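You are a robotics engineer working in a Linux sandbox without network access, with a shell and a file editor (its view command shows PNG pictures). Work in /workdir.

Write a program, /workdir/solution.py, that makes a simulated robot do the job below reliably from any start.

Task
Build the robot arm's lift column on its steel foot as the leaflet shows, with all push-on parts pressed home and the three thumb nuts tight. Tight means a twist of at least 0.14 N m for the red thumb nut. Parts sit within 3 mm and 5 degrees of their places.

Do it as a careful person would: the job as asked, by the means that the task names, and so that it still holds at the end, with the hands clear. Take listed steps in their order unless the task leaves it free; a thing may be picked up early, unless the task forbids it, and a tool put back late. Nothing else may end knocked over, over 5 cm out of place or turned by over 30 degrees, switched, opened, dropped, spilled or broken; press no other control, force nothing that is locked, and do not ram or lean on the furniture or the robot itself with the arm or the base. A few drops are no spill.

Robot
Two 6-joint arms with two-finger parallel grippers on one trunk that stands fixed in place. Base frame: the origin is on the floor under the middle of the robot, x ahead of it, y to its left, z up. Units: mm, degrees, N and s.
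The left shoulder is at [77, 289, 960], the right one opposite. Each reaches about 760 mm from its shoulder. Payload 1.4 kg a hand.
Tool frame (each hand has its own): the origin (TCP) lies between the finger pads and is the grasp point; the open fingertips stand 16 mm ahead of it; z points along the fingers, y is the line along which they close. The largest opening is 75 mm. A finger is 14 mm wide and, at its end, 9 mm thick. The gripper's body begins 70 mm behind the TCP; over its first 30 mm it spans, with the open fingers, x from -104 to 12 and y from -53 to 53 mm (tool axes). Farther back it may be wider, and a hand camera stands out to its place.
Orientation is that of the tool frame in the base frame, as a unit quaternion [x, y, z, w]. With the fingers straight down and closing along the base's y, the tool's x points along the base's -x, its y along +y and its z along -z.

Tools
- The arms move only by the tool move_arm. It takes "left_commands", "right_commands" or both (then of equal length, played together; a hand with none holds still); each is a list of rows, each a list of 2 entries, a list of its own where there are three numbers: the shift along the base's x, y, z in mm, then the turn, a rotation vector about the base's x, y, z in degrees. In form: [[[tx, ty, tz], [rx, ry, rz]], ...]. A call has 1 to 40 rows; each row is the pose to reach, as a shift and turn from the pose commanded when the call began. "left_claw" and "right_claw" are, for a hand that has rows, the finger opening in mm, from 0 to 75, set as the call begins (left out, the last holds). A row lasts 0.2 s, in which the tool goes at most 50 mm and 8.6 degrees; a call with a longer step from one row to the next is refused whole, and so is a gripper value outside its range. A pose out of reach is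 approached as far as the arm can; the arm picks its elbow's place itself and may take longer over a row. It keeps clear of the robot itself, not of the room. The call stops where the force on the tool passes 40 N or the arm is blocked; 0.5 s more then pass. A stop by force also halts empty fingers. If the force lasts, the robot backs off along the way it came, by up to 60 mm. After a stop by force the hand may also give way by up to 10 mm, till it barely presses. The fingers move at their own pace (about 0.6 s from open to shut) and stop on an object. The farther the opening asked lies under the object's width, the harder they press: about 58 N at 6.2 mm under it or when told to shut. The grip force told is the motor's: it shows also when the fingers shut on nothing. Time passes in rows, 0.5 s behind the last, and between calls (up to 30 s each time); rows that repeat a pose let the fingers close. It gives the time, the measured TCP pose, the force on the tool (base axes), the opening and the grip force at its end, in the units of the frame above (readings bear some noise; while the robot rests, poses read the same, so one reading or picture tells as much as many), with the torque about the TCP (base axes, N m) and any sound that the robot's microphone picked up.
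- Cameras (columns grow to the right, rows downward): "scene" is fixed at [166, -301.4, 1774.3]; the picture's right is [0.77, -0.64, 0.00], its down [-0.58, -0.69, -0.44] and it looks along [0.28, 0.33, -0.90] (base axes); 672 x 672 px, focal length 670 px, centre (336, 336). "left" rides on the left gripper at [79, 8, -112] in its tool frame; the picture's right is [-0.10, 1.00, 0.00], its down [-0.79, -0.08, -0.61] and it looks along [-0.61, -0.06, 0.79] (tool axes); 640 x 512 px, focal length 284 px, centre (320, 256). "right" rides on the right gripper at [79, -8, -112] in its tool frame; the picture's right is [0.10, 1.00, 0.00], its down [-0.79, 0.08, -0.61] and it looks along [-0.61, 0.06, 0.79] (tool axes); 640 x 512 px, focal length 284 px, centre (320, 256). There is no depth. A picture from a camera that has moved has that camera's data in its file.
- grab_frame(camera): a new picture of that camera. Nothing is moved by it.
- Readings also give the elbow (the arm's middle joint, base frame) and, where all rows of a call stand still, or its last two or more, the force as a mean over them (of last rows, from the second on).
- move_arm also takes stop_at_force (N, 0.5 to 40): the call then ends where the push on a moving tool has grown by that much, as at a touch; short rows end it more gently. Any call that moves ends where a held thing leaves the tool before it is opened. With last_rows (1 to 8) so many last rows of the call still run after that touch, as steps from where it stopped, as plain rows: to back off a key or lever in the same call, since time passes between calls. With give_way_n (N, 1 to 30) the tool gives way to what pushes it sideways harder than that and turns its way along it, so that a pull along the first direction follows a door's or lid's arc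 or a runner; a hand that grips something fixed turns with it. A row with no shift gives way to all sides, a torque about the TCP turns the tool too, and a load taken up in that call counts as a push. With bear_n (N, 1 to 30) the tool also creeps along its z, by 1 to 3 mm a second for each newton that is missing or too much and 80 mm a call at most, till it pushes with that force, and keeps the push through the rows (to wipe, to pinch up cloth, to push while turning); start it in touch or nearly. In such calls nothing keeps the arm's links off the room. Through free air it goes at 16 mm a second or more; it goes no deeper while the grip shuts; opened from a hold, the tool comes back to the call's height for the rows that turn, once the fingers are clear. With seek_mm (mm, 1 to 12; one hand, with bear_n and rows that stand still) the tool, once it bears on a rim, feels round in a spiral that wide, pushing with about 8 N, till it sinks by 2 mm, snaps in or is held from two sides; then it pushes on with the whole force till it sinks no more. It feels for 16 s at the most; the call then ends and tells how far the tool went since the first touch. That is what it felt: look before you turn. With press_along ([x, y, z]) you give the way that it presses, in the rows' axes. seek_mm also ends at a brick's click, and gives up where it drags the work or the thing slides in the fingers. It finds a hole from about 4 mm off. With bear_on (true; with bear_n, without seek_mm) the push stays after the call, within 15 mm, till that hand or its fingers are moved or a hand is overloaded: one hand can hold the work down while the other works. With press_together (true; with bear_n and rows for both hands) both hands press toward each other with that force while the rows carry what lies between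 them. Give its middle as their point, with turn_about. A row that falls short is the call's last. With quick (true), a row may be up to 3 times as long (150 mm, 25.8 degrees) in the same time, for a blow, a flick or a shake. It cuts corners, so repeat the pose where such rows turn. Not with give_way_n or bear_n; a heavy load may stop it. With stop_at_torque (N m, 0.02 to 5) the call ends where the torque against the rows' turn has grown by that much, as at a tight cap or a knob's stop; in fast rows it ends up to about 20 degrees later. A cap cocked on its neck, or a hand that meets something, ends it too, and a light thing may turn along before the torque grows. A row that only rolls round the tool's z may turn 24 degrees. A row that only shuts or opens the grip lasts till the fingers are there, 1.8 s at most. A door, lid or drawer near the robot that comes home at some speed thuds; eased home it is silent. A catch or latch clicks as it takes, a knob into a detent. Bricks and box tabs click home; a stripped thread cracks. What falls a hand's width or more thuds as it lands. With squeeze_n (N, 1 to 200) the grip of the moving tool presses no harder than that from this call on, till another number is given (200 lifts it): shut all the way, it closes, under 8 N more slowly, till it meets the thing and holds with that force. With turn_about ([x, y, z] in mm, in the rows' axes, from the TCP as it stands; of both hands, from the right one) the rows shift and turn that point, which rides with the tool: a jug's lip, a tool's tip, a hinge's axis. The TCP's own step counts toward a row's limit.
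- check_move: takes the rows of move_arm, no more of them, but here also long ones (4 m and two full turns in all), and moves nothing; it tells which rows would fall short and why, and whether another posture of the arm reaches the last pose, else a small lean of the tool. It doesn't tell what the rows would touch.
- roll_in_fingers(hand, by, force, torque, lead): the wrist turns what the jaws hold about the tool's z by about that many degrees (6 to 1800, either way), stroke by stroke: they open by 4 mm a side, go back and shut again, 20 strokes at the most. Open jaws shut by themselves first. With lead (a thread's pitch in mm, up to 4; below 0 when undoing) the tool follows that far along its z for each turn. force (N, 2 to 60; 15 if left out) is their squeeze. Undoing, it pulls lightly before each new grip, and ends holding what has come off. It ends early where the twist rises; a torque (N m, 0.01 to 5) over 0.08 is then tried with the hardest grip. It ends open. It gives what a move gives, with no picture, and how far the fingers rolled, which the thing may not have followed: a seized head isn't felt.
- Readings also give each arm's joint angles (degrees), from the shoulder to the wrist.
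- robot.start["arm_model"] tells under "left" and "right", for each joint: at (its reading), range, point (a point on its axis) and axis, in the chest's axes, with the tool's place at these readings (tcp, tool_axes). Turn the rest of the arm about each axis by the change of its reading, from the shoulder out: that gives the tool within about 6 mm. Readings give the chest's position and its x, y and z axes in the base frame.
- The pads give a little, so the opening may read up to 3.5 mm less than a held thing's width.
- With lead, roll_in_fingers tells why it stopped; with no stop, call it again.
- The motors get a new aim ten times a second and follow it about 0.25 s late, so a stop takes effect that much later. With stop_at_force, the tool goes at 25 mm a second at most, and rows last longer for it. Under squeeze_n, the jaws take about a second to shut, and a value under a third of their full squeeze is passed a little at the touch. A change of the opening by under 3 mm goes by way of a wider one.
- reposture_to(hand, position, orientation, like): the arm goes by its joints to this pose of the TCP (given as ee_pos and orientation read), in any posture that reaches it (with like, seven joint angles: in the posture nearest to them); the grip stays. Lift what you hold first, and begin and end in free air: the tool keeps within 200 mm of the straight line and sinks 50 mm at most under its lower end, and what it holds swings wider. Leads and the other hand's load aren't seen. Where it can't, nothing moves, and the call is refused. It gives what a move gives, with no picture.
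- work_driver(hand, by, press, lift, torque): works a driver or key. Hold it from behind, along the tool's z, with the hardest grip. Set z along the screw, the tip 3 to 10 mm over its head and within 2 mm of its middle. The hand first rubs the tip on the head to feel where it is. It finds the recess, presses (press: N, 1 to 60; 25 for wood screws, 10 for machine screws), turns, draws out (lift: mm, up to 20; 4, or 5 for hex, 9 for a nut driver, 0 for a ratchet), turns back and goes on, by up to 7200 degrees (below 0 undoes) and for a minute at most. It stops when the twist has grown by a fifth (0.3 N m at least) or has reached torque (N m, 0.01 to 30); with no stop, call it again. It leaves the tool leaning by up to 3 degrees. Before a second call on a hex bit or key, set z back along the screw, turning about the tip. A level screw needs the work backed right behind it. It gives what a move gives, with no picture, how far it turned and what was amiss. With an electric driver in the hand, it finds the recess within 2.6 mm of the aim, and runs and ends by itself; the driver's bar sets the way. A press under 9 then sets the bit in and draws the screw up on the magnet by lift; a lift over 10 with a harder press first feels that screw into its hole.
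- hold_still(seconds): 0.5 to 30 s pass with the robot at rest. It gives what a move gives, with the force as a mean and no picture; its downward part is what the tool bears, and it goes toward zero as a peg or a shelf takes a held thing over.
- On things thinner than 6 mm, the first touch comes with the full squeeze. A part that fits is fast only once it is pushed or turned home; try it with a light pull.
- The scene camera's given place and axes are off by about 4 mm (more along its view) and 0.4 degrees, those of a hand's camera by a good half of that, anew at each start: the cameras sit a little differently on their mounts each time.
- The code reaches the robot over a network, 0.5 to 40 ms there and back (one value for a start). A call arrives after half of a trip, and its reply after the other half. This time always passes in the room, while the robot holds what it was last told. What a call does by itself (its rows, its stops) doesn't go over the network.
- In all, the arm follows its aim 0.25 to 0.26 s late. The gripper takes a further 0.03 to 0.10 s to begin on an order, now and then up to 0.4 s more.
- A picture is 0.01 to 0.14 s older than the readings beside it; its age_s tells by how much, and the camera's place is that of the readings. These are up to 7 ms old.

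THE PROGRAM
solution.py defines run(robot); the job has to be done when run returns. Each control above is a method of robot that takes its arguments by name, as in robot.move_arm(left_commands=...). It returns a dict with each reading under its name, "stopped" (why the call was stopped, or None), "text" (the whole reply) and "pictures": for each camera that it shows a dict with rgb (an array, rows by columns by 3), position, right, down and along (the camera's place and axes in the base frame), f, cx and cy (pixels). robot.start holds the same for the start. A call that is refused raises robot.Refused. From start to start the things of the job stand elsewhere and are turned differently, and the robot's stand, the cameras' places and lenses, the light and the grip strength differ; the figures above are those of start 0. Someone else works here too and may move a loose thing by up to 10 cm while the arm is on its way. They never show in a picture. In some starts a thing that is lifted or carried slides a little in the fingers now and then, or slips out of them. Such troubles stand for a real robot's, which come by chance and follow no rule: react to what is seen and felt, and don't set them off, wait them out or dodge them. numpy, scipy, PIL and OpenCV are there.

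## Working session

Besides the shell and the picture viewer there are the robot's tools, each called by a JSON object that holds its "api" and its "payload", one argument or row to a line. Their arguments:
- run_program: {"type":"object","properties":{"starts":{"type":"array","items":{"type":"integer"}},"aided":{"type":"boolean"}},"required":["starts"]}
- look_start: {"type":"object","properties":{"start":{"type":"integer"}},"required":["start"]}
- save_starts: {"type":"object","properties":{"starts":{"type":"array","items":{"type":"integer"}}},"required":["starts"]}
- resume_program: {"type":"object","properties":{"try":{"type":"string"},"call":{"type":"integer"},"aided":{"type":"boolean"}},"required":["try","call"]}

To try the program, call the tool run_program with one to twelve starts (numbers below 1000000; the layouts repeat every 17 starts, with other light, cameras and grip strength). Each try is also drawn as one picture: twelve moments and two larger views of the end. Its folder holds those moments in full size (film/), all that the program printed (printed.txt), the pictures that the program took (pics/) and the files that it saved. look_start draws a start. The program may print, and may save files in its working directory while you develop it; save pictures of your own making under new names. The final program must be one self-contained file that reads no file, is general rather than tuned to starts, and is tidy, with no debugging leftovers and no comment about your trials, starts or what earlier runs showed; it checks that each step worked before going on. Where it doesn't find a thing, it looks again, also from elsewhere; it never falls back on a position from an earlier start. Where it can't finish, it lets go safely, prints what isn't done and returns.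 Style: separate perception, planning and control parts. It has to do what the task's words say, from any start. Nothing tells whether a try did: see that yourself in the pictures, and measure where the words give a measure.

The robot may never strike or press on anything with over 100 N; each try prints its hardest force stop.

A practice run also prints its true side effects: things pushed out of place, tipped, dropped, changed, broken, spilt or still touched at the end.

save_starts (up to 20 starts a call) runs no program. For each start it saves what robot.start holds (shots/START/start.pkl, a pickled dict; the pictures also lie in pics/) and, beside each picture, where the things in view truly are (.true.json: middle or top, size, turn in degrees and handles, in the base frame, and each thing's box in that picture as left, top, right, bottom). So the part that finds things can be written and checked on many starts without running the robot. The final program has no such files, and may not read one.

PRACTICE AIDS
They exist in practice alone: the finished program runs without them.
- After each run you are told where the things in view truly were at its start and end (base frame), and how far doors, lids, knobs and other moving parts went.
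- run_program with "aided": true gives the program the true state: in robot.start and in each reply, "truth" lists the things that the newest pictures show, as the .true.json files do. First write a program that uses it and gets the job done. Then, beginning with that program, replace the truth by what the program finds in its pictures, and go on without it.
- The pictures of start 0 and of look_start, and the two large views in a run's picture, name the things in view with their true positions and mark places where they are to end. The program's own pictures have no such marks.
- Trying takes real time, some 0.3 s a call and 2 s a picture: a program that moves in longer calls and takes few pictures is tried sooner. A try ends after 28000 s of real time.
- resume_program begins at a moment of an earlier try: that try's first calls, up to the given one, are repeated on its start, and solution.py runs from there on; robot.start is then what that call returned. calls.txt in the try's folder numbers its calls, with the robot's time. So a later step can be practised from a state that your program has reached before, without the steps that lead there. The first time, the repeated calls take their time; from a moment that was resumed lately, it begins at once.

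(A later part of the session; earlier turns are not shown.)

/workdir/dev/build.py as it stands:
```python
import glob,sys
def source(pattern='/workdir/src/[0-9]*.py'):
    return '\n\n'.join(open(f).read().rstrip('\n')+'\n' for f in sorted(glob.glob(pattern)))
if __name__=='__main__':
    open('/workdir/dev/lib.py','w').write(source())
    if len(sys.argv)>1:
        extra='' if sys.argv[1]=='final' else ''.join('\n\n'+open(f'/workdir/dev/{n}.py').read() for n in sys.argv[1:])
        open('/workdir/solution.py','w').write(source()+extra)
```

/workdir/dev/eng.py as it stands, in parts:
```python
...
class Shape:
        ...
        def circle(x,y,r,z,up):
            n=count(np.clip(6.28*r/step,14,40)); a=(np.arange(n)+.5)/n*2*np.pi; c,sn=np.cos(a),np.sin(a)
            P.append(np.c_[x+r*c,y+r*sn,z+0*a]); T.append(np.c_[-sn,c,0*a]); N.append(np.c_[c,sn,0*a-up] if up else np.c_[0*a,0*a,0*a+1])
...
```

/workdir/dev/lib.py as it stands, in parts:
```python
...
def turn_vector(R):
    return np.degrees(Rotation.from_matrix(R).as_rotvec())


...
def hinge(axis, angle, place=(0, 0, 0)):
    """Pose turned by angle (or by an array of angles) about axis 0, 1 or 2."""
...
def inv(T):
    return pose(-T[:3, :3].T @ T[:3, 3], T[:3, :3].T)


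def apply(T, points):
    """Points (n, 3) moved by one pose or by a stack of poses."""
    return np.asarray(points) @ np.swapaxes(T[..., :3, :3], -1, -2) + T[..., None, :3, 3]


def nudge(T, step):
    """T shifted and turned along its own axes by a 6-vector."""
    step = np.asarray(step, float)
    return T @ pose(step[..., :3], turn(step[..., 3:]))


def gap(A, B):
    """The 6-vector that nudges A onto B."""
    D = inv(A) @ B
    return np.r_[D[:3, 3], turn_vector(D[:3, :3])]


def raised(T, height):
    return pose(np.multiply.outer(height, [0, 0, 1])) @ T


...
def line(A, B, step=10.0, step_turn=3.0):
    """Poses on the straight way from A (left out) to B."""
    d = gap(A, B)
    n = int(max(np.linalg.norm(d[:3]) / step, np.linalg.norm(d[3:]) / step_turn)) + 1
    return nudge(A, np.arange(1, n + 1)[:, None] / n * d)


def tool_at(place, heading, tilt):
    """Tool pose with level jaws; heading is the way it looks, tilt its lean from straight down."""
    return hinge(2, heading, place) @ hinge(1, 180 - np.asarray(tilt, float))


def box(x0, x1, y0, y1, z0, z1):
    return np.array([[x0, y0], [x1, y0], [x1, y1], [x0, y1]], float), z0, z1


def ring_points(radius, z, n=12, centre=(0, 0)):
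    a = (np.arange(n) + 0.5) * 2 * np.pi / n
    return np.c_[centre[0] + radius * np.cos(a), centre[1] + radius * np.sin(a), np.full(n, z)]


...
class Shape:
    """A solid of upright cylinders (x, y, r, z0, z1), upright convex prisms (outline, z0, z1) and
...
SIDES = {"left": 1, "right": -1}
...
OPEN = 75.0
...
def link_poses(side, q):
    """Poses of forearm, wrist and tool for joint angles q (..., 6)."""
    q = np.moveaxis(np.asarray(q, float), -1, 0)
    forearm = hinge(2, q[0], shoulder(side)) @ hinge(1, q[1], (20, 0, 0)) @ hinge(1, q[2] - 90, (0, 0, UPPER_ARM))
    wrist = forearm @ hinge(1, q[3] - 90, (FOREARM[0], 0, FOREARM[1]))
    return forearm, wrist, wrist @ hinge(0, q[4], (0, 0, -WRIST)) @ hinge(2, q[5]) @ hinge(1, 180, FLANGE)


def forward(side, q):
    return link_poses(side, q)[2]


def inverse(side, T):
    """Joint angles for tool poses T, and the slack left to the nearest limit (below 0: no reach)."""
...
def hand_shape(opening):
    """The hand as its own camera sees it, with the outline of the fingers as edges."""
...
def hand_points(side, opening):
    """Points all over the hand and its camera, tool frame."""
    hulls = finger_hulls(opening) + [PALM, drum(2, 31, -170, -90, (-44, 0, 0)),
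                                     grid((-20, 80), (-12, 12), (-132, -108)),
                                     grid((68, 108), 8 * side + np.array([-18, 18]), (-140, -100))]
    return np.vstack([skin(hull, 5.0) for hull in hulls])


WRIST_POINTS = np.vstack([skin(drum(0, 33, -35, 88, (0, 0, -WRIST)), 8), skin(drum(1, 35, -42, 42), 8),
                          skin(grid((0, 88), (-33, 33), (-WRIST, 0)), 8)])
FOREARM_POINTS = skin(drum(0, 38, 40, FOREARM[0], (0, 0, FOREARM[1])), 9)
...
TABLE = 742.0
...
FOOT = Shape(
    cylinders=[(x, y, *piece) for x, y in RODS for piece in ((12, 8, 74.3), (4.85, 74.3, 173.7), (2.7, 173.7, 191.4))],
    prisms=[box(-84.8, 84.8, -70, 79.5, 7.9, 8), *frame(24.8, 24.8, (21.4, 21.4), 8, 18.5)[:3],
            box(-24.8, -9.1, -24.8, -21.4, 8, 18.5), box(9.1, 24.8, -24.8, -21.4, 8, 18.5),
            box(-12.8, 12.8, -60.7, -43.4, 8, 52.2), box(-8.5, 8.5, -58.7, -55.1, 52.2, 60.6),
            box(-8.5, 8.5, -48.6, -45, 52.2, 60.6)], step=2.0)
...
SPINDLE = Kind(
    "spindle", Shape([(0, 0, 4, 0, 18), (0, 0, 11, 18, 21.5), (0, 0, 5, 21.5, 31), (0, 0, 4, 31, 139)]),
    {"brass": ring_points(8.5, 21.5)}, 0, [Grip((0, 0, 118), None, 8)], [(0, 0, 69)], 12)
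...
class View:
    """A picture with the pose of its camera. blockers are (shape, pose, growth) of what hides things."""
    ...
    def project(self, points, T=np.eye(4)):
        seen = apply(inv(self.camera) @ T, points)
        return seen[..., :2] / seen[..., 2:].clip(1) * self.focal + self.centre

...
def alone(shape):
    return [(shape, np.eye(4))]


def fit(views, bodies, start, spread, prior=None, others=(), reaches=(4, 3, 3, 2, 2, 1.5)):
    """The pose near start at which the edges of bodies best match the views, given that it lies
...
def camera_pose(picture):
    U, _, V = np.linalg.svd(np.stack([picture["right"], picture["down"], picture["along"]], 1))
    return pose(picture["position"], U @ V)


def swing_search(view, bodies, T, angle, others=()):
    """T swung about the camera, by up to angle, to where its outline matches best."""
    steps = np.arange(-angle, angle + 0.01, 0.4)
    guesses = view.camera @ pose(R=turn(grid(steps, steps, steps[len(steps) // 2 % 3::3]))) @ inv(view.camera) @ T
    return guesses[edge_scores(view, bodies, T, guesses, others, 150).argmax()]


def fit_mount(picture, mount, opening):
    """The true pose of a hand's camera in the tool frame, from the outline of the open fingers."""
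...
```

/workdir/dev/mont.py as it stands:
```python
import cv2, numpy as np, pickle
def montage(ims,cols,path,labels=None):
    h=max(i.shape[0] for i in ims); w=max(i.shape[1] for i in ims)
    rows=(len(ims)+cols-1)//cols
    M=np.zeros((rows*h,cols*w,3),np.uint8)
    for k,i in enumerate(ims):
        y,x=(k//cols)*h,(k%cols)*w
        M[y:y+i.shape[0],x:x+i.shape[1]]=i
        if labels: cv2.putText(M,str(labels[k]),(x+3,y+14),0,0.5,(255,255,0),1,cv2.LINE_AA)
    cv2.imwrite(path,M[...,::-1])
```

```bash
cd /workdir/src
cat > 50_terrain.py <<'E'
# ======================================================================================
# Planning: free space and paths
# ======================================================================================

CELL = 2.0
MAP_CORNER, MAP_SIZE = np.array([-100, -800]), (520, 800)
MARGINS = np.array([0, 2, 4, 6, 9, 13, 18, 24])
PLATFORM = Shape(prisms=[box(-100, 150, -420, 420, 0, 890)])
ROOMY = 18


class Terrain:
    """Height maps of bodies, given as (shape, pose), grown by each of the margins."""

    def __init__(self, bodies):
        height = np.full(MAP_SIZE, TABLE, np.float32)
        for shape, T in [(PLATFORM, np.eye(4)), *bodies]:
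            solids = [np.array([[*p, z] for p in o for z in (z0, z1)]) for o, z0, z1 in shape.prisms]
            solids += [np.vstack([ring_points(r + 0.3, z, 16, (x, y)) for z in ends]) for x, y, r, *ends in shape.cylinders]
            for solid in solids:
                corners = apply(T, solid)
                outline = cv2.convexHull(np.round((corners[:, :2] - MAP_CORNER) / CELL * 8).astype(np.int32)[:, ::-1].copy())
                covered = cv2.fillConvexPoly(np.zeros(MAP_SIZE, np.uint8), outline, 1, shift=3) > 0
                height[covered] = np.maximum(height[covered], corners[:, 2].max())
        self.levels = []
        for margin in MARGINS:
            r = int(np.ceil(margin / CELL))
            near = np.hypot(*np.mgrid[-r:r + 1, -r:r + 1]) <= margin / CELL + 0.3
            self.levels.append(cv2.dilate(height, near.astype(np.uint8)).ravel())

    def room(self, points, overhead):
        """For each set of points (n, p, 3), the greatest margin that they keep (-1: they collide).
        overhead is the share of the margin that each point must also keep upward."""
        cells = np.round((points[..., :2] - MAP_CORNER) / CELL).astype(int).clip(0, np.array(MAP_SIZE) - 1)
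        cells, z = cells[..., 0] * MAP_SIZE[1] + cells[..., 1], points[..., 2]
        overhead = np.broadcast_to(overhead, z.shape)
        room = np.full(len(points), MARGINS[-1])
        owner = np.broadcast_to(np.arange(len(points))[:, None], z.shape)
        for level, margin, less in zip(self.levels[::-1], MARGINS[::-1], [*MARGINS[-2::-1], -1]):
            hit = z - overhead * margin < level[cells]
            cells, z, overhead, owner = cells[hit], z[hit], overhead[hit], owner[hit]
            room[owner] = less
        return room


def arm_room(terrain, side, q, opening, load=None, at_work=False):
    """The margin that an arm keeps at each of the postures q, with load (points, tool frame) in
    its hand. At work, the finger tips may come right down to what lies under them."""
    q = np.reshape(q, (-1, 6))
    hand = hand_points(side, round(opening))[::1 if at_work else 3]
    hand = hand if load is None else np.vstack([hand, load])
    overhead = np.clip(-hand[:, 2] / 60, 0, 0.7) if at_work else np.ones(len(hand))
    overhead = np.r_[overhead, np.ones(len(WRIST_POINTS[::2]) + len(FOREARM_POINTS[::2]))]
    room = []
    for batch in np.array_split(q, len(q) // 60 + 1):
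        forearm, wrist, tool = link_poses(side, batch)
        points = [apply(tool, hand), apply(wrist, WRIST_POINTS[::2]), apply(forearm, FOREARM_POINTS[::2])]
        room.append(terrain.room(np.concatenate(points, 1), overhead))
    return np.concatenate(room)


JOINT_TRAVEL = np.array([9.0, 9, 7, 4.5, 3.5, 2.5])


def joint_line(a, b, step=14.0):
    n = int(np.linalg.norm((b - a) * JOINT_TRAVEL) / step) + 1
    return a + np.arange(1, n + 1)[:, None] / n * (b - a)


def find_path(terrain, side, start, goal, opening, load=None):
    """Postures that lead from start to goal through free air, or None."""
    ends = np.array([start, goal])
    end_room = arm_room(terrain, side, ends, opening, load)

    def free(q):
        away = np.linalg.norm((q[:, None] - ends) * JOINT_TRAVEL, axis=2)
        needed = np.minimum((end_room * 0.6 + 0.12 * (away - 30).clip(0)).min(1), ROOMY)
        return arm_room(terrain, side, q, opening, load) >= needed

    def joined(a, b):
        way = joint_line(a, b)
        return free(way[len(way) // 2::6]).all() and free(way).all()

    if joined(start, goal):
        return joint_line(start, goal)
    chance = np.random.default_rng(0)
    trees = [[[start]], [[goal]]]
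    for attempt in range(60):
        around = ends[0] + chance.uniform(0, 1, (12, 1)) ** 2 * (ends[1] - ends[0]) if attempt % 2 else \
            ends[1] + chance.uniform(0, 1, (12, 1)) ** 2 * (ends[0] - ends[1])
        places = forward(side, around + chance.normal(0, 4 + attempt / 2, (12, 6)))
        vias, slack = inverse(side, raised(places, chance.uniform(0, 200, 12)))
        vias = vias[slack > 0]
        for via in vias[free(vias)] if len(vias) else ():
            routes = []
            for tree in trees:
                nearest = sorted(tree, key=lambda route: np.linalg.norm((route[-1] - via) * JOINT_TRAVEL))[:2]
                route = next((route + [via] for route in [tree[0], *nearest][:len(tree)] if joined(route[-1], via)), None)
                if route:
                    tree.append(route)
                    routes.append(route)
            if len(routes) == 2:
                route = routes[0] + routes[1][-2::-1]
                return np.vstack([joint_line(a, b) for a, b in zip(route, route[1:])])
    return None
E
cat > 70_arm.py <<'E'
# ======================================================================================
# Control: the arms
# ======================================================================================

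class Trouble(Exception):
    """A step didn't go as planned; it may be tried again."""


class Arm:
    """One arm. Its poses are true ones: the readings corrected by the calibrated joint offsets."""

    def __init__(self, robot, name):
        self.robot, self.name, self.side = robot, name, SIDES[name]
        self.offsets = np.zeros(6)
        self.reply = robot.start
        self.aim = self.read_pose
        self.claw = self.opening
        picture = robot.start["pictures"][name]
        self.read_mount = inv(self.read_pose) @ camera_pose(picture)
        self.mount = fit_mount(picture, self.read_mount, round(self.opening))[0]

    def reading(self, what):
        return np.array(self.reply[f"{self.name}_{what}"])

    @property
    def read_pose(self):
        return pose(self.reading("ee_pos"), Rotation.from_quat(self.reading("orientation")).as_matrix())

    @property
    def opening(self):
        return float(self.reading("grip_width"))

    @property
    def joints(self):
        return inverse(self.side, self.read_pose)[0] + self.offsets

    @property
    def pose(self):
        return forward(self.side, self.joints)

    def solve(self, T):
        """True joint angles for true poses, and the slack that the motors have left there."""
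        q = inverse(self.side, T)
        return q[0], np.minimum(q[1] + 2, inverse(self.side, forward(self.side, q[0] - self.offsets))[1])

    def send(self, aims, claw=None, **options):
        """Runs through poses in the robot's own reckoning. Tells why it was stopped, if it was."""
        if claw is not None:
            self.claw = float(np.clip(claw, 0, OPEN))
            options[f"{self.name}_claw"] = self.claw
        while len(aims):
            turns = turn_vector(aims[:40, :3, :3] @ self.aim[:3, :3].T)
            n = max(1, np.argmax(np.r_[np.linalg.norm(turns, axis=1), 180] > 165))
            rows = np.stack([aims[:n, :3, 3] - self.aim[:3, 3], turns[:n]], 1)
            self.reply = self.robot.move_arm(**{f"{self.name}_commands": rows.round(3).tolist()}, **options)
            self.aim, aims = aims[n - 1], aims[n:]
            short = [value for key, value in self.reply.items() if "out of reach" in key]
            if self.reply["stopped"] or short:
                self.aim = self.read_pose
                return self.reply["stopped"] or str(short[0])
        return None

    def run(self, path, pace=35.0, **options):
        """Follows a path of true postures at up to pace mm a row, easing in and out."""
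        path = np.vstack([inverse(self.side, self.aim)[0], np.reshape(path, (-1, 6)) - self.offsets])
        poses = forward(self.side, path)
        shifts = np.linalg.norm(np.diff(poses[:, :3, 3], axis=0), axis=1)
        turns = np.linalg.norm(turn_vector(poses[1:, :3, :3] @ np.swapaxes(poses[:-1, :3, :3], 1, 2)), axis=1)
        rows = np.r_[0, np.cumsum(np.maximum(shifts, 5 * turns) / pace + 1e-6)]
        n = int(rows[-1]) + 1
        marks = np.arange(1, n + 1) / n if n < 3 else np.r_[np.arange(0.5, n), n] / n
        path = np.stack([np.interp(marks * rows[-1], rows, column) for column in path.T], 1)
        return self.send(forward(self.side, path), **options)

    def slide(self, T, pace=12.0, **options):
        """Goes straight to the true pose T."""
        return self.run(self.solve(line(self.pose, T))[0], pace, **options)

    def look(self):
        picture = self.robot.grab_frame(camera=self.name)["pictures"][self.name]
        view = View(picture, None)
        view.arm, view.opening = self, round(self.opening)
        view.joints = inverse(self.side, camera_pose(picture) @ inv(self.read_mount))[0]
        return self.place_view(view)

    def place_view(self, view):
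        view.tool = forward(self.side, view.joints + self.offsets)
        view.camera = view.tool @ self.mount
        view.blockers = [(hand_shape(view.opening), view.tool, 1.5)]
        return view
E
cat > 45_calib.py <<'E'
def calibrate(arms, sightings, foot):
    """Fits the arms' joint offsets, their cameras' mounts and the foot's place to sightings of the
    foot, given as (view, fit). Sets the first two on the arms and returns the last."""
    def predict(view, state, wobble=0):
        k = 12 * arms.index(view.arm)
        camera = nudge(forward(view.arm.side, view.joints + state[k:k + 6] + wobble) @ view.arm.first_mount, state[k + 6:k + 12])
        return inv(camera) @ foot @ hinge(2, state[26], (*state[24:26], 0))

    state = np.r_[arms[0].offsets, np.zeros(6), arms[1].offsets, np.zeros(9)]
    spread = np.r_[np.tile([2.5] * 6 + [0.5, 0.5, 1.0, 0.15, 0.15, 0.15], 2), 50, 50, 10]
    terms = []
    for view, seen, information in sightings:
        play = np.array([gap(predict(view, state), predict(view, state, wobble)) for wobble in np.eye(6) * 0.1])
        doubt = np.linalg.inv(information + np.eye(6) * 0.01) + play.T @ play
        terms.append((view, seen, np.linalg.inv(np.linalg.cholesky(doubt))))

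    def misfit(state):
        return np.concatenate([state / spread] + [weight @ gap(seen, predict(view, state)) for view, seen, weight in terms])

    state = least_squares(misfit, state, loss="soft_l1", f_scale=2.0, max_nfev=25).x
    for arm, own in zip(arms, (state[:12], state[12:24])):
        arm.offsets, arm.mount = own[:6], nudge(arm.first_mount, own[6:])
    return foot @ hinge(2, state[26], (*state[24:26], 0)), misfit(state)[27:].reshape(-1, 6)
E
sed -i 's/self.mount = fit_mount(picture/self.mount = self.first_mount = fit_mount(picture/' 70_arm.py
cd ../dev
cat > devkit.py <<'E'
import sys, pickle, time, traceback
np.set_printoptions(precision=2,suppress=True,linewidth=190)
LEAF=Shape(prisms=[box(t*0.5,200,-215,215,0,t*0.866+12) for t in range(0,300,12)])
class Spy:
    def __init__(s,robot):
        s.robot=robot; s.start=robot.start; s.Refused=robot.Refused; s.n=0; s.clock=0
    def __getattr__(s,name):
        def call(**kw):
            s.n+=1; r=getattr(s.robot,name)(**kw); s.clock=r.get('clock',s.clock); s.last=r
            return r
        return call
def truth_pose(t,oy=0): return hinge(2,t.get('yaw',0),(*t['centre'][:2],TABLE))@pose([0,oy,0])
def azimuth(side,p): return np.degrees(np.arctan2(p[1]-300*side,p[0]-60))
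def draw(view,items,scale=3,crop=None,color=(255,0,255)):
    x0,y0,x1,y1=crop or (0,0,view.rgb.shape[1],view.rgb.shape[0])
    im=cv2.resize(view.rgb[y0:y1,x0:x1],None,fx=scale,fy=scale,interpolation=cv2.INTER_CUBIC)
    for i,(sh,T) in enumerate(items):
        _,uv,_=view.outline(alone(sh),T,[(a,b,0) for a,b in items[:i]+items[i+1:]])
        for u in uv: cv2.circle(im,(int(round(((u[0]-x0+.5)*scale-.5)*8)),int(round(((u[1]-y0+.5)*scale-.5)*8))),6,color if i==0 else (0,255,255),-1,cv2.LINE_AA,3)
    return im
def go(arm,terrain,T,claw=None):
    q,slack=arm.solve(T)
    if slack<0: print('unreachable',T[:3,3]); return False
    path=find_path(terrain,arm.side,arm.joints,q,75)
    if path is None: print('no path'); return False
    r=arm.run(path,claw=claw)
    if r: print('stopped',r)
    return True
def truth_setup(robot):
    arms=[Arm(robot,h) for h in SIDES]
    tr={t['name']:t for t in robot.start['truth']}
    foot=truth_pose(tr['column foot'],-5); sp=tr['threaded spindle']['centre']
    terrain=Terrain([(FOOT,foot),(LEAF,pose([sp[0]+66,sp[1]+60,TABLE])),(SPINDLE.shape,truth_pose(tr['threaded spindle']))])
    park=lambda a: go(a,terrain,tool_at([250,470*a.side,1010],42*a.side,5))
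    S=[]
    park(arms[1])
    for a in arms:
        az=azimuth(a.side,foot[:3,3]); n=0
        for dh,tilt,dist,el in ((0,15,330,62),(35,25,300,52),(-35,25,300,52),(0,45,300,30),(70,15,330,62),(-70,15,330,62),(20,40,270,38),(-20,5,330,70)):
            R=tool_at([0,0,0],az+dh,tilt); c=foot[:3,3]+[0,0,80]+dist*np.array([-np.cos(np.radians(el))*np.cos(np.radians(az+dh)),-np.cos(np.radians(el))*np.sin(np.radians(az+dh)),np.sin(np.radians(el))])
            T=pose(c-R[:3,:3]@a.mount[:3,3],R[:3,:3]); q,sl=a.solve(T)
            if sl<3 or arm_room(terrain,a.side,q,75)[0]<24: continue
            go(a,terrain,T); v=a.look()
            f=fit([v],alone(FOOT),swing_search(v,alone(FOOT),foot,6),[30,30,30,10,10,10],reaches=(8,6,6,4,4,3,3,2,2,1.5))
            print(a.name,dh,tilt,round(f.quality,2),f.edges,gap(foot,f.pose))
            if f.quality>0.5: S.append((v,inv(v.camera)@f.pose,f.information))
        park(a)
    f2,res=calibrate(arms,S,foot); print('foot',gap(foot,f2)); print(res)
    for a in arms: print(a.offsets,gap(a.first_mount,a.mount))
    return arms,f2,terrain,tr,park
E
cat > exp1.py <<'E'
def run(robot):
    sys.stdout=open('log.txt','w',buffering=1); robot=Spy(robot)
    arms,foot,terrain,tr,park=truth_setup(robot); a=arms[0]; log=[]
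    az=azimuth(1,foot[:3,3]); T=tool_at(foot[:3,3]+[0,0,215],az,30)@pose([0,0,-25]); go(a,terrain,T)
    rng=np.random.default_rng(1); base=a.aim.copy(); F=foot
    seq=[(0,0,0)]+[(x,0,0) for x in (1,2,3,4,3,2,1,0,-1,-2)]+[(0,y,0) for y in (1,2,3,4,3,2,1,0,-1,-2)]+[(0,0,z) for z in (1,2,3,4,3,2,1,0,-1,-2)]+list(rng.uniform([-20,-20,0],[20,20,30],(14,3)))
    for d in seq:
        a.send((pose(d)@base)[None]); v=a.look()
        f=fit([v],alone(FOOT),F,[5,5,5,2,2,2]); F=f.pose
        e=inverse(1,a.read_pose)[0]-inverse(1,a.aim)[0]
        true=foot@inv(f.pose)@v.tool
        print(np.array(d),'read',a.read_pose[:3,3]-base[:3,3],'dq',e,'true-est',true[:3,3]-v.tool[:3,3],gap(v.tool,true)[3:],'pic-read',v.tool[:3,3]-a.pose[:3,3],round(f.quality,2),a.reading('contact_force'))
    print(robot.last['pictures']['left']['right'].tolist() if hasattr(robot.last['pictures']['left']['right'],'tolist') else robot.last['pictures']['left']['right'])
    park(a)
    for p,hd,t in (((150,300,1000),0,0),((200,250,790),0,0),((200,100,790),0,0),((200,100,790),-90,0),((150,100,790),-90,0),((200,500,790),60,0)):
        T=tool_at(p,hd,t); W=np.vstack([line(a.aim,tool_at((380,p[1],p[2]),hd,t),200,60),line(tool_at((380,p[1],p[2]),hd,t),T,10)])
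        rows=np.stack([W[:,:3,3]-a.aim[:3,3],turn_vector(W[:,:3,:3]@a.aim[:3,:3].T)],1)
        r=robot.check_move(left_commands=rows.tolist()); print(p,hd,t,len(rows),W[:,0,3]); print(r['text'])
    r=robot.grab_frame(camera='scene')
E
python build.py devkit exp1; python - <<'E'
from lib import *
import time
t=time.time(); tr=Terrain([(FOOT,pose([400,0,742]))]); print(time.time()-t)
q=inverse(1,tool_at([400,150,780],-30,20))[0]; g=inverse(1,tool_at([420,-150,780],-30,40))[0]
t=time.time(); p=find_path(tr,1,q,g,40); print(time.time()-t,len(p)); t=time.time();print(arm_room(tr,1,p,40),time.time()-t)
E
```

```text
0.11025071144104004
0.485670804977417 65
[24 24 24 24 24 24 24 24 24 24 24 24 24 24 24 24 24 24 24 24 24 24 24 24
 24 24 24 24 24 24 24 24 18 24 24 24 24 24 24 24 24 24 24 24 24 24 24 24
 24 18 18 18 24 24 24 24 24 24 24 24 24 24 24 24 18] 0.03203868865966797
```

{"api": "run_program", "payload": {
  "starts": [0,4],
  "aided": true
}}

```text
start 0: the program ran to its end; ended at 82 s after 116 calls; force stops 0; side effects: none; picture: runs/005_start0/film.png
truly, at the start (base frame, mm): column foot middle [466.0, 6.0, 838.0], turned -88.0 degrees; stepper motor middle [588.0, -143.0, 772.0], turned -139.0 degrees; orange carriage middle [417.0, 242.0, 751.0], turned -90.0 degrees; blue micro servo middle [602.0, -253.0, 758.0], turned -34.0 degrees; white top plate middle [565.0, 267.0, 749.0], turned 76.0 degrees; red-sealed ball bearing middle [564.0, -203.0, 746.0], turned 175.0 degrees; black bump stop middle [322.0, -51.0, 750.0], turned -122.0 degrees; flanged rod bearing middle [477.0, -120.0, 760.0], turned -152.0 degrees; black bump stop middle [420.0, -154.0, 750.0], turned 142.0 degrees; flanged rod bearing middle [366.0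, -204.0, 760.0], turned 5.0 degrees; black bump stop middle [547.0, -290.0, 750.0], turned 106.0 degrees; flanged rod bearing middle [326.0, 20.0, 760.0], turned -108.0 degrees; blue shaft coupler middle [335.0, 110.0, 754.0], turned -172.0 degrees; threaded spindle middle [593.0, -45.0, 815.0], turned -90.0 degrees; limit switch module middle [520.0, -187.0, 755.0], turned 90.0 degrees; yellow pinion middle [432.0, -272.0, 749.0], turned 13.0 degrees
truly, at the end (base frame, mm): column foot middle [466.0, 6.0, 838.0], turned -88.0 degrees; stepper motor middle [588.0, -143.0, 772.0], turned -139.0 degrees; orange carriage middle [417.0, 242.0, 751.0], turned -90.0 degrees; blue micro servo middle [602.0, -253.0, 758.0], turned -34.0 degrees; white top plate middle [565.0, 267.0, 749.0], turned 76.0 degrees; red-sealed ball bearing middle [564.0, -203.0, 746.0], turned 175.0 degrees; black bump stop middle [322.0, -51.0, 750.0], turned -122.0 degrees; flanged rod bearing middle [477.0, -120.0, 760.0], turned -152.0 degrees; black bump stop middle [420.0, -154.0, 750.0], turned 142.0 degrees; flanged rod bearing middle [366.0, -204.0, 760.0], turned 5.0 degrees; black bump stop middle [547.0, -290.0, 750.0], turned 106.0 degrees; flanged rod bearing middle [326.0, 20.0, 760.0], turned -108.0 degrees; blue shaft coupler middle [335.0, 110.0, 754.0], turned -172.0 degrees; threaded spindle middle [593.0, -45.0, 815.0], turned -90.0 degrees; limit switch module middle [520.0, -187.0, 755.0], turned 90.0 degrees; yellow pinion middle [432.0, -272.0, 749.0], turned 13.0 degrees

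start 4: the program ran to its end; ended at 89 s after 120 calls; force stops 0; side effects: none; picture: runs/005_start4/film.png
truly, at the start (base frame, mm): column foot middle [352.0, -32.0, 838.0], turned -92.0 degrees; stepper motor middle [478.0, 51.0, 772.0], turned -91.0 degrees; orange carriage middle [309.0, 162.0, 751.0], turned 0.0 degrees; blue micro servo middle [480.0, -203.0, 758.0], turned 62.0 degrees; white top plate middle [504.0, 264.0, 749.0], turned -3.0 degrees; red-sealed ball bearing middle [400.0, -248.0, 746.0], turned -107.0 degrees; black bump stop middle [233.0, -108.0, 750.0], turned 153.0 degrees; flanged rod bearing middle [288.0, -195.0, 760.0], turned 48.0 degrees; black bump stop middle [236.0, -6.0, 750.0], turned 148.0 degrees; flanged rod bearing middle [275.0, -269.0, 760.0], turned -90.0 degrees; black bump stop middle [515.0, -284.0, 750.0], turned 51.0 degrees; flanged rod bearing middle [225.0, -337.0, 760.0], turned 154.0 degrees; blue shaft coupler middle [428.0, -346.0, 754.0], turned 44.0 degrees; threaded spindle middle [493.0, -95.0, 815.0], turned -90.0 degrees; limit switch module middle [571.0, -327.0, 755.0], turned -72.0 degrees; yellow pinion middle [312.0, -328.0, 749.0], turned 165.0 degrees
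truly, at the end (base frame, mm): column foot middle [352.0, -32.0, 838.0], turned -92.0 degrees; stepper motor middle [478.0, 51.0, 772.0], turned -91.0 degrees; orange carriage middle [309.0, 162.0, 751.0], turned 0.0 degrees; blue micro servo middle [480.0, -203.0, 758.0], turned 62.0 degrees; white top plate middle [504.0, 264.0, 749.0], turned -3.0 degrees; red-sealed ball bearing middle [400.0, -248.0, 746.0], turned -107.0 degrees; black bump stop middle [233.0, -108.0, 750.0], turned 153.0 degrees; flanged rod bearing middle [288.0, -195.0, 760.0], turned 48.0 degrees; black bump stop middle [236.0, -6.0, 750.0], turned 148.0 degrees; flanged rod bearing middle [275.0, -269.0, 760.0], turned -90.0 degrees; black bump stop middle [515.0, -284.0, 750.0], turned 51.0 degrees; flanged rod bearing middle [225.0, -337.0, 760.0], turned 154.0 degrees; blue shaft coupler middle [428.0, -346.0, 754.0], turned 44.0 degrees; threaded spindle middle [493.0, -95.0, 815.0], turned -90.0 degrees; limit switch module middle [571.0, -327.0, 755.0], turned -72.0 degrees; yellow pinion middle [312.0, -328.0, 749.0], turned 165.0 degrees
```

```bash
cd /workdir/runs; cut -c1-230 005_start0/log.txt; head -36 005_start4/log.txt | cut -c1-200
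```

```text
left 35 25 0.63 1132 [-3.31  1.38 -0.36 -0.23  0.72 -1.8 ]
left -35 25 0.53 1072 [ 1.88  1.89 -0.88  0.08 -0.07 -1.92]
left 0 45 0.5 1045 [ 0.29  1.91 -0.7   0.14  0.94 -1.54]
left 20 40 0.55 1017 [-1.58  1.68 -1.11 -0.15  0.91 -1.66]
right 35 25 0.66 1035 [ 7.96 -9.8  -7.98 -2.69 -0.65  1.75]
right -35 25 0.62 1066 [17.99 -8.12 -9.14 -2.92 -2.39  1.68]
right 0 45 0.58 1007 [ 12.88  -2.99 -18.7   -2.18  -2.63   1.54]
foot [-8.21  7.95  0.    0.    0.    0.7 ]
[[ 0.85 -0.85 -1.05 -0.58  0.    0.55]
 [-0.54  0.27  0.77  0.03  0.25  0.45]
 [-0.45  0.45  0.28  0.54  0.29 -0.78]
 [ 0.22  0.57 -0.48  0.01 -0.69 -0.73]
 [ 0.21  0.08 -1.07 -1.16 -0.43 -0.1 ]
 [-0.27 -0.87  2.78  0.36  0.24  0.63]]
[ 1.1  -0.48  0.62 -0.53  0.38  1.49] [-0.23  0.05 -0.2   0.12 -0.06  0.  ]
[ 1.57 -0.49  0.09 -2.97 -1.33 -2.27] [ 0.16  1.03 -0.08  0.18 -0.02 -0.05]
[0 0 0] read [-1.07  0.6  -0.16] dq [ 0.02  0.04 -0.14  0.43 -0.08  0.14] true-est [-0.43  0.11 -0.22] [-0.04  0.04 -0.02] pic-read [-0.62  0.42 -0.39] 0.51 [-1.6  0.3 -0.4]
[1 0 0] read [0.13 0.4  0.34] dq [ 0.03 -0.14  0.11  0.12 -0.12  0.14] true-est [-0.52 -0.19 -0.18] [0.01 0.05 0.06] pic-read [-0.54  0.2  -0.49] 0.51 [-3.   2.3 -0.8]
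[2 0 0] read [1.23 0.1  0.64] dq [-0.   -0.19  0.16  0.01 -0.04  0.27] true-est [-0.9  -0.39 -0.12] [0.05 0.02 0.06] pic-read [-0.59  0.32 -0.17] 0.51 [-2.5  1.5 -0.6]
[3 0 0] read [2.43 0.1  1.14] dq [-0.03 -0.11 -0.09  0.2   0.1   0.37] true-est [-1.04 -0.38 -0.19] [0.07 0.03 0.06] pic-read [-0.07  0.29 -0.41] 0.5 [-4.4  2.4 -2.3]
[4 0 0] read [3.73 0.7  0.04] dq [ 0.08  0.1  -0.24  0.38 -0.01  0.32] true-est [-0.81 -0.36 -0.5 ] [ 0.07 -0.    0.08] pic-read [-0.75  0.41 -0.18] 0.49 [-2.7  2.1 -0.8]
[3 0 0] read [3.63 0.5  0.64] dq [ 0.11  0.19 -0.48  0.39 -0.    0.25] true-est [-0.56 -0.31 -0.49] [0.04 0.   0.03] pic-read [-0.61  0.35 -0.14] 0.5 [-2.8  2.   0.1]
[2 0 0] read [ 2.33  0.2  -0.26] dq [ 0.07  0.28 -0.45  0.38 -0.04  0.19] true-est [-0.3   0.36 -0.75] [-0.02  0.04 -0.03] pic-read [-0.26  0.41 -0.19] 0.5 [ 1.9 -1.1  1. ]
[1 0 0] read [ 0.83  0.3  -0.36] dq [ 0.06  0.27 -0.44  0.49 -0.07  0.21] true-est [ 0.63  1.08 -1.08] [-0.01  0.11 -0.13] pic-read [-0.5   0.38 -0.29] 0.51 [ 2.4 -1.8 -0.1]
[0 0 0] read [-0.37  0.4  -0.06] dq [ 0.07  0.35 -0.66  0.75 -0.13  0.11] true-est [ 0.5   1.68 -1.01] [-0.03  0.07 -0.16] pic-read [-0.48  0.26 -0.2 ] 0.51 [ 2.4 -1.8  1.3]
[-1  0  0] read [-0.37  0.4  -0.16] dq [ 0.14  0.56 -0.96  0.84 -0.17  0.04] true-est [ 0.53  1.54 -1.05] [-0.04  0.07 -0.17] pic-read [-0.51  0.35 -0.12] 0.51 [ 2.5 -1.5  1. ]
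[-2  0  0] read [-2.37  0.6  -0.06] dq [ 0.09  0.31 -0.6   0.73 -0.14  0.09] true-est [ 0.36  1.68 -0.74] [-0.07  0.08 -0.15] pic-read [-0.27  0.07 -0.37] 0.52 [ 2.1 -2.2  1. ]
[0 1 0] read [-0.97  1.7   0.34] dq [ 0.05  0.2  -0.53  0.79 -0.09  0.26] true-est [-0.1   0.3  -0.73] [-0.01  0.08 -0.01] pic-read [-0.83  0.05 -0.25] 0.5 [-0.7  0.8 -0.7]
[0 2 0] read [-0.97  1.7   0.44] dq [-0.05  0.36 -0.79  0.89 -0.04  0.35] true-est [-0.28  0.34 -0.76] [ 0.01  0.04 -0.01] pic-read [-0.77  0.1  -0.22] 0.5 [-0.9  1.  -1.1]
[0 3 0] read [-1.17  2.3  -0.46] dq [-0.15  0.39 -0.64  0.75  0.12  0.41] true-est [-0.74 -0.34 -0.76] [0.03 0.08 0.05] pic-read [-0.25  0.32 -0.34] 0.52 [ 1.8 -1.6  1.5]
[0 4 0] read [-1.17  3.   -0.36] dq [-0.18  0.44 -0.74  0.79  0.14  0.44] true-est [-0.98 -0.62 -0.68] [0.08 0.07 0.11] pic-read [-0.28  0.43 -0.37] 0.51 [ 2.1 -1.8 -0.2]
[0 3 0] read [-1.07  2.5  -0.66] dq [-0.14  0.26 -0.37  0.49  0.14  0.39] true-est [-0.79 -0.31 -0.48] [0.07 0.06 0.06] pic-read [-0.26  0.46 -0.44] 0.51 [ 1.7 -1.2  0.6]
[0 2 0] read [-0.67  1.9  -0.06] dq [-0.02  0.23 -0.44  0.54 -0.03  0.28] true-est [-0.68  0.11 -0.47] [-0.    0.01  0.  ] pic-read [-0.51  0.35  0.11] 0.49 [-1.5  0.8 -0.6]
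[0 1 0] read [-0.07 -0.3   1.34] dq [-0.1   0.17 -0.56  0.34 -0.03  0.21] true-est [ 0.38  0.93 -0.53] [ 0.01  0.03 -0.07] pic-read [-0.45  0.59 -0.03] 0.51 [-3.1  2.7 -3.8]
[0 0 0] read [ 0.43 -0.5   1.14] dq [ 0.02  0.15 -0.48  0.29 -0.09  0.1 ] true-est [ 0.43  0.76 -0.36] [-0.01  0.06 -0.08] pic-read [-0.49  0.63 -0.21] 0.52 [-2.3  1.8 -1. ]
[ 0 -1  0] read [ 0.33 -1.1   0.44] dq [ 0.06  0.05 -0.16  0.07 -0.11  0.07] true-est [ 0.4   1.22 -0.66] [-0.12  0.07 -0.15] pic-read [-0.61  0.12 -0.32] 0.51 [ 3.  -1.7  1.9]
[ 0 -2  0] read [-0.27 -2.    0.44] dq [ 0.02 -0.08  0.04  0.01 -0.12 -0.  ] true-est [ 0.64  1.5  -0.33] [-0.07  0.07 -0.15] pic-read [-0.59  0.2  -0.52] 0.51 [ 0.4  0.  -0.5]
[0 0 1] read [ 0.13 -1.5   0.34] dq [-0.1   0.23 -0.2  -0.05 -0.02  0.25] true-est [ 0.28  0.84 -0.39] [-0.02  0.09 -0.08] pic-read [-0.5   0.31 -0.41] 0.5 [-1.2  0.7 -1.6]
[0 0 2] read [ 0.83 -1.    1.64] dq [-0.01  0.18 -0.16 -0.15 -0.01  0.27] true-est [-0.45  0.06 -0.34] [-0.03  0.03 -0.04] pic-read [-0.4   0.45 -0.45] 0.51 [-1.7  1.3 -1.1]
[0 0 3] read [ 0.33 -0.9   2.04] dq [-0.03  0.14  0.01 -0.2  -0.07  0.15] true-est [-0.16  0.16 -0.5 ] [-0.    0.1  -0.04] pic-read [-0.39  0.47 -0.51] 0.51 [-1.1  0.6 -0.8]
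[0 0 4] read [-0.17 -0.8   3.04] dq [-0.05  0.02  0.21 -0.27 -0.06  0.17] true-est [-0.17  0.72 -0.59] [-0.    0.07 -0.07] pic-read [-0.37  0.16 -0.54] 0.51 [ 0.1  0.6 -0.7]
[0 0 3] read [ 0.23 -0.3   2.74] dq [ 0.    0.22 -0.32  0.21  0.03  0.24] true-est [-0.55  0.23 -0.28] [ 0.02  0.03 -0.03] pic-read [-0.41  0.17 -0.49] 0.52 [-0.8  0.2  0.1]
[0 0 2] read [ 0.03 -0.5   2.84] dq [-0.04  0.24 -0.59  0.47  0.05  0.28] true-est [-0.39  0.44 -0.31] [ 0.01  0.04 -0.05] pic-read [-0.33  0.14 -0.58] 0.51 [1.  0.1 0.2]
[0 0 1] read [-0.47  0.    0.94] dq [-0.01  0.14 -0.28  0.35 -0.    0.26] true-est [-0.26 -0.08 -1.08] [ 0.01  0.19 -0.  ] pic-read [-0.46  0.47 -0.36] 0.51 [ 5.  -3.4  1.2]
[0 0 0] read [-0.37  0.5  -0.16] dq [ 0.09  0.06 -0.11  0.25 -0.19  0.09] true-est [-0.46 -0.35 -0.72] [-0.04  0.1   0.03] pic-read [-0.6   0.34 -0.34] 0.51 [ 2.5 -1.3  1. ]
[ 0  0 -1] read [ 0.03  0.3  -0.96] dq [ 0.09  0.05 -0.11  0.14 -0.12  0.19] true-est [-0.67 -0.6  -0.54] [-0.02  0.06  0.03] pic-read [-0.64  0.7  -0.42] 0.5 [ 4.5 -3.   0.9]
[ 0  0 -2] read [-0.47  0.1  -1.76] dq [ 0.    0.13 -0.33  0.41 -0.01  0.25] true-est [-0.51 -0.   -0.52] [-0.02  0.07  0.01] pic-read [-0.38  0.35 -0.12] 0.5 [ 1.3 -0.1  0.5]
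[ 0.47 18.02  4.32] read [ 0.93 17.6   4.04] dq [-0.01  0.15 -0.16  0.01  0.09  0.35] true-est [-0.46  0.28 -0.51] [0.03 0.02 0.05] pic-read [-0.5   0.56 -0.29] 0.51 [ 3.2 -1.9  1.4]
[17.95 -7.53 12.7 ] read [17.33 -7.   14.24] dq [ 0.09 -0.24  0.06  0.12 -0.26 -0.03] true-est [ 0.13  1.56 -0.4 ] [-0.07 -0.04 -0.13] pic-read [-0.2   0.33 -0.57] 0.54 [-5.3  4.5 -2.5]
[13.11 -3.63 16.49] read [13.03 -3.6  16.64] dq [ 0.05  0.1  -0.22  0.21 -0.2  -0.12] true-est [ 0.34  1.47 -1.37] [-0.05  0.08 -0.16] pic-read [-0.66  0.35 -0.42] 0.53 [ 5.8 -4.   1.6]
[-18.9   10.14  16.14] read [-17.67  11.4   16.14] dq [ 0.36  0.23 -0.38  0.31 -0.48 -0.35] true-est [ 0.41  1.54 -0.4 ] [ 0.04  0.05 -0.12] pic-read [-0.65  0.46 -0.33] 0.5 [ 5.2 -2.   2. ]
[-6.81 11.54  9.1 ] read [-7.17 12.6   9.24] dq [ 0.12  0.01 -0.12  0.33 -0.06  0.15] true-est [-0.97 -0.4   0.23] [0.06 0.03 0.17] pic-read [-0.49  0.15 -0.42] 0.51 [-2.7  1.8 -1.4]
[ -1.86 -14.64  12.09] read [ -1.47 -13.9   12.54] dq [ 0.19 -0.11  0.09 -0.05 -0.31 -0.12] true-est [-0.55  0.93 -0.44] [ 0.01 -0.08 -0.02] pic-read [-0.23  0.13 -0.05] 0.52 [-5.   3.6 -3.1]
[-11.86  -9.51  22.51] read [-11.87  -8.8   21.04] dq [ 0.13 -0.1   0.47 -0.29 -0.24 -0.19] true-est [-0.05  1.07 -0.74] [-0.08  0.06 -0.09] pic-read [-0.37  0.32 -0.26] 0.54 [ 3.9 -2.8  2.3]
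[-8.78 -0.59 29.42] read [-9.17 -0.1  27.74] dq [ 0.02 -0.25  0.77 -0.51  0.05  0.22] true-est [-0.81 -0.65 -0.93] [0.01 0.05 0.07] pic-read [-0.37  0.31 -0.54] 0.54 [ 2.  -1.7  0.9]
[18.47  8.99 16.24] read [16.73  9.6  16.14] dq [-0.09 -0.36  0.56 -0.06  0.21  0.4 ] true-est [-0.22  0.82 -0.53] [-0.1  -0.04 -0.08] pic-read [-0.49  0.49 -0.45] 0.49 [-3.8  2.7 -2.4]
[ -8.92 -13.57  29.1 ] read [-10.07 -13.6   28.24] dq [-0.05 -0.36  0.78 -0.45 -0.08  0.06] true-est [-1.04 -1.04 -1.47] [0.1  0.09 0.16] pic-read [-0.75  0.29 -0.11] 0.57 [ 5.  -3.2  2.5]
[  0.64 -15.37  18.7 ] read [ -2.47 -14.9   18.94] dq [-0.17 -0.53  0.72  0.03  0.07  0.4 ] true-est [-1.68 -0.3  -0.62] [0.01 0.05 0.18] pic-read [-0.32  0.19 -0.47] 0.58 [0.4 0.2 0.2]
[11.07  4.52 27.52] read [ 9.73  5.5  26.04] dq [-0.02 -0.42  0.98 -0.42  0.17  0.34] true-est [-0.49  0.61 -1.35] [-0.05  0.01 -0.15] pic-read [-0.12  0.33 -0.11] 0.51 [-3.4  2.6 -2.6]
[-18.42   1.14  13.78] read [-20.17   1.7   14.74] dq [-0.02 -0.33  0.25  0.17 -0.16 -0.06] true-est [-0.4   0.13 -0.81] [0.05 0.12 0.09] pic-read [-0.41  0.23 -0.16] 0.55 [ 3.8 -2.5  1.1]
[-17.51   5.65  25.58] read [-18.07   5.8   27.44] dq [ 0.02 -0.09 -0.28  0.35 -0.05  0.25] true-est [-1.19 -0.81 -0.25] [-0.    0.01  0.11] pic-read [-0.47  0.1  -0.32] 0.52 [-1.6  0.6 -1.8]
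[0.6708, 0.7396, 0.0534]
(150, 300, 1000) 0 0 26 [316.8  380.   370.42 360.83 351.25 341.67 332.08 322.5  312.92 303.33 293.75 284.17 274.58 265.   255.42 245.83 236.25 226.67 217.08 207.5  197.92 188.33 178.75 169.17 159.58 150.  ]
left hand would fall short: row 26 (row 26: joint 4 at its end (1 is at the shoulder); short by 3.0 mm and 0.0 degrees; no clear posture reaches the last pose from here; it does with the tool turned by [11.0, -11.0, 0.0] degrees a
(200, 250, 790) 0 0 21 [316.8  380.   370.53 361.05 351.58 342.11 332.63 323.16 313.68 304.21 294.74 285.26 275.79 266.32 256.84 247.37 237.89 228.42 218.95 209.47 200.  ]
every row is in reach
(200, 100, 790) 0 0 22 [295.73 337.87 380.   370.53 361.05 351.58 342.11 332.63 323.16 313.68 304.21 294.74 285.26 275.79 266.32 256.84 247.37 237.89 228.42 218.95 209.47 200.  ]
every row is in reach
(200, 100, 790) -90 0 22 [295.73 337.87 380.   370.53 361.05 351.58 342.11 332.63 323.16 313.68 304.21 294.74 285.26 275.79 266.32 256.84 247.37 237.89 228.42 218.95 209.47 200.  ]
left hand would fall short: row 20, 21, 22 (row 20: the arm would meet the robot's body; short by 9.0 mm and 0.0 degrees; no clear posture reaches the last pose from here)
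(150, 100, 790) -90 0 27 [295.73 337.87 380.   370.42 360.83 351.25 341.67 332.08 322.5  312.92 303.33 293.75 284.17 274.58 265.   255.42 245.83 236.25 226.67 217.08 207.5  197.92 188.33 178.75 169.17 159.58 150.  ]
left hand would fall short: row 20, 21, 22, 23, 24, 25, 26, 27 (row 20: the arm would meet the robot's body; short by 10.0 mm and 0.0 degrees; no clear posture reaches the last pose from here)
(200, 500, 790) 60 0 20 [316.8 380.  370.  360.  350.  340.  330.  320.  310.  300.  290.  280.  270.  260.  250.  240.  230.  220.  210.  200. ]
every row is in reach
left 0 15 0.63 1205 [-3.2  -6.01 -1.76 -1.77  0.35 -3.97]
left 35 25 0.69 1155 [-7.63 -4.53 -3.16 -1.93  1.48 -3.7 ]
left -35 25 0.61 1049 [ 2.36 -2.15 -1.19 -0.77 -0.44 -3.87]
left 0 45 0.54 1055 [-2.24  0.18 -5.52 -0.12  1.72 -2.94]
left 20 40 0.54 985 [-7.07  0.19 -5.69 -1.11  2.34 -3.34]
right 0 15 0.77 1205 [  0.32 -11.05  -2.41  -2.67   1.07  -1.94]
right 35 25 0.71 1073 [ -1.88 -11.59  -1.34  -3.13   1.19  -1.72]
right -35 25 0.8 1142 [ 0.56 -8.25 -4.91 -2.47  1.35 -1.72]
right 0 45 0.73 1068 [-2.62 -7.59 -5.79 -3.22  1.56 -0.61]
foot [2.24 7.95 0.   0.   0.   0.22]
[[ 0.65  0.43 -0.23 -0.67 -0.22  2.44]
 [ 0.26 -0.73 -1.14 -1.09  0.52  1.89]
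 [ 0.07  0.56  1.53 -0.65  0.51  2.05]
 [-0.52 -0.06 -0.19  2.36  1.3  -5.48]
 [-0.83  0.    0.4   1.58 -0.06 -2.08]
 [-0.71 -0.11 -0.26 -0.73 -0.15 -0.82]
 [-0.07  0.79  0.88 -0.25 -0.22  0.15]
 [ 0.31  0.06 -0.23 -0.43 -0.27 -0.09]
 [ 0.57 -0.6  -0.51  4.05  0.28 -0.12]]
[-0.7   0.16 -0.03 -1.33  2.22  4.14] [-0.3   0.6  -0.04 -0.03  0.06  0.11]
[ 0.64  0.35 -0.38 -1.01 -2.21  2.19] [ 0.4   0.33 -0.76 -0.03  0.04 -0.08]
[0 0 0] read [-1.35  0.43  0.88] dq [-0.07 -0.34  0.26  0.01 -0.01  0.24] true-est [-0.61 -0.25  0.32] [0.08 0.06 0.1 ] pic-read [-0.05 -0.06  0.01] 0.55 [-1.6  2.3 -0.1]
[1 0 0] read [-0.05 -0.07  0.28] dq [-0.08 -0.22  0.25 -0.11  0.02  0.35] true-est [-1.18 -0.58  0.24] [0.12 0.07 0.15] pic-read [-0.06  0.01  0.22] 0.55 [-3.  3. -2.]
[2 0 0] read [ 1.55 -0.67  0.78] dq [-0.1  -0.12  0.04 -0.1   0.07  0.35] true-est [-1.41 -0.75  0.7 ] [0.04 0.02 0.1 ] pic-read [-0.    0.08 -0.15] 0.55 [-1.4  1.9 -1.8]
[3 0 0] read [ 2.35 -0.37  0.48] dq [-0.09 -0.21  0.23 -0.22  0.09  0.45] true-est [-1.58 -0.87  0.42] [0.07 0.09 0.15] pic-read [-0.24 -0.04 -0.11] 0.55 [-2.1  1.7 -1.7]
[4 0 0] read [ 3.75 -0.07  0.88] dq [-0.03 -0.3   0.28 -0.29  0.11  0.39] true-est [-0.96 -1.02  0.29] [0.04 0.05 0.15] pic-read [-0.07 -0.14 -0.02] 0.55 [-1.2  1.6 -1. ]
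[3 0 0] read [ 2.85 -0.17  0.28] dq [-0.01 -0.16  0.2  -0.22  0.03  0.28] true-est [-0.27 -0.43  0.65] [-0.03  0.    0.04] pic-read [-0.23 -0.27 -0.27] 0.55 [ 2.8 -3.2  1. ]
[2 0 0] read [ 1.95 -0.67 -0.02] dq [-0.03  0.03 -0.   -0.11 -0.04  0.16] true-est [0.31 0.59 0.35] [-0.05  0.09 -0.04] pic-read [-0.32 -0.33 -0.2 ] 0.57 [ 1.2 -1.2  0. ]
[1 0 0] read [ 0.85 -0.17 -0.02] dq [-0.04 -0.04  0.07 -0.08  0.07  0.14] true-est [ 0.31  0.6  -0.44] [-0.08  0.14 -0.04] pic-read [-0.37  0.05 -0.16] 0.56 [-2.2  3.3 -2. ]
[0 0 0] read [ 0.15 -0.67 -0.12] dq [-0.06  0.09 -0.08 -0.06  0.07  0.15] true-est [0.51 0.71 0.38] [-0.06  0.08 -0.07] pic-read [-0.26 -0.08 -0.42] 0.55 [ 1.  -1.6  0.6]
[-1  0  0] read [-1.45  0.43 -0.72] dq [ 0.   -0.07  0.24 -0.09 -0.02  0.01] true-est [0.43 0.55 0.02] [-0.08  0.15 -0.07] pic-read [-0.   -0.29 -0.16] 0.56 [ 2.8 -1.8  1.2]
[-2  0  0] read [-1.45 -0.37 -0.22] dq [ 0.02  0.12 -0.09 -0.06  0.01 -0.01] true-est [0.33 0.62 0.34] [-0.05  0.1  -0.08] pic-read [ 0.1  -0.12 -0.14] 0.55 [ 1.3 -0.4 -0.3]
[0 1 0] read [-0.15  0.33  0.38] dq [-0.09  0.05 -0.13  0.04  0.09  0.18] true-est [-0.54 -0.19  0.38] [0.03 0.1  0.05] pic-read [-0.1  -0.28 -0.33] 0.54 [-0.8  1.8 -1.7]
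[0 2 0] read [-0.25  1.43 -0.02] dq [-0.05  0.    0.02 -0.09 -0.02  0.22] true-est [-1.18  0.44  0.69] [ 0.39 -0.2   0.28] pic-read [ 0.16 -0.02 -0.45] 0.52 [ 2.5 -4.3  1.4]
[0 3 0] read [-0.95  2.53 -1.22] dq [-0.17  0.14  0.02  0.05  0.16  0.29] true-est [-1.39 -0.66  0.05] [0.01 0.03 0.15] pic-read [ 0.03 -0.09  0.11] 0.56 [ 2.1 -1.4 -0.2]
[0 4 0] read [-0.25  4.03 -0.72] dq [-0.01  0.02  0.11 -0.07  0.05  0.27] true-est [-1.17 -0.74  0.2 ] [0.07 0.09 0.22] pic-read [-0.25 -0.09  0.18] 0.56 [ 1.3 -2.5  0.4]
```

```bash
cd /workdir/dev; cat > t2.py <<'E'
from lib import *
from mont import *
exec(open('devkit.py').read())
ims=[]
for s in (3,9,10,12,15,2):
    d=pickle.load(open(f'../shots/{s}/start.pkl','rb')); p=d['pictures']['scene']; v=View(p,camera_pose(p))
    im=(255*(v.rgb/255.)**0.7).astype(np.uint8).copy()
    for z,c in ((890,(255,0,0)),(742,(0,0,255))):
      for x in (150,):
        P=np.c_[np.full(61,x),np.linspace(-600,600,61),np.full(61,z)]
        for k,u in enumerate(v.project(P)): cv2.circle(im,tuple(int(a) for a in u),3 if k%5==0 else 1,c,-1)
    ims.append(im[200:,:])
montage(ims,3,'../tmp/a.png')
E
python t2.py
```

```text
(no output)
```

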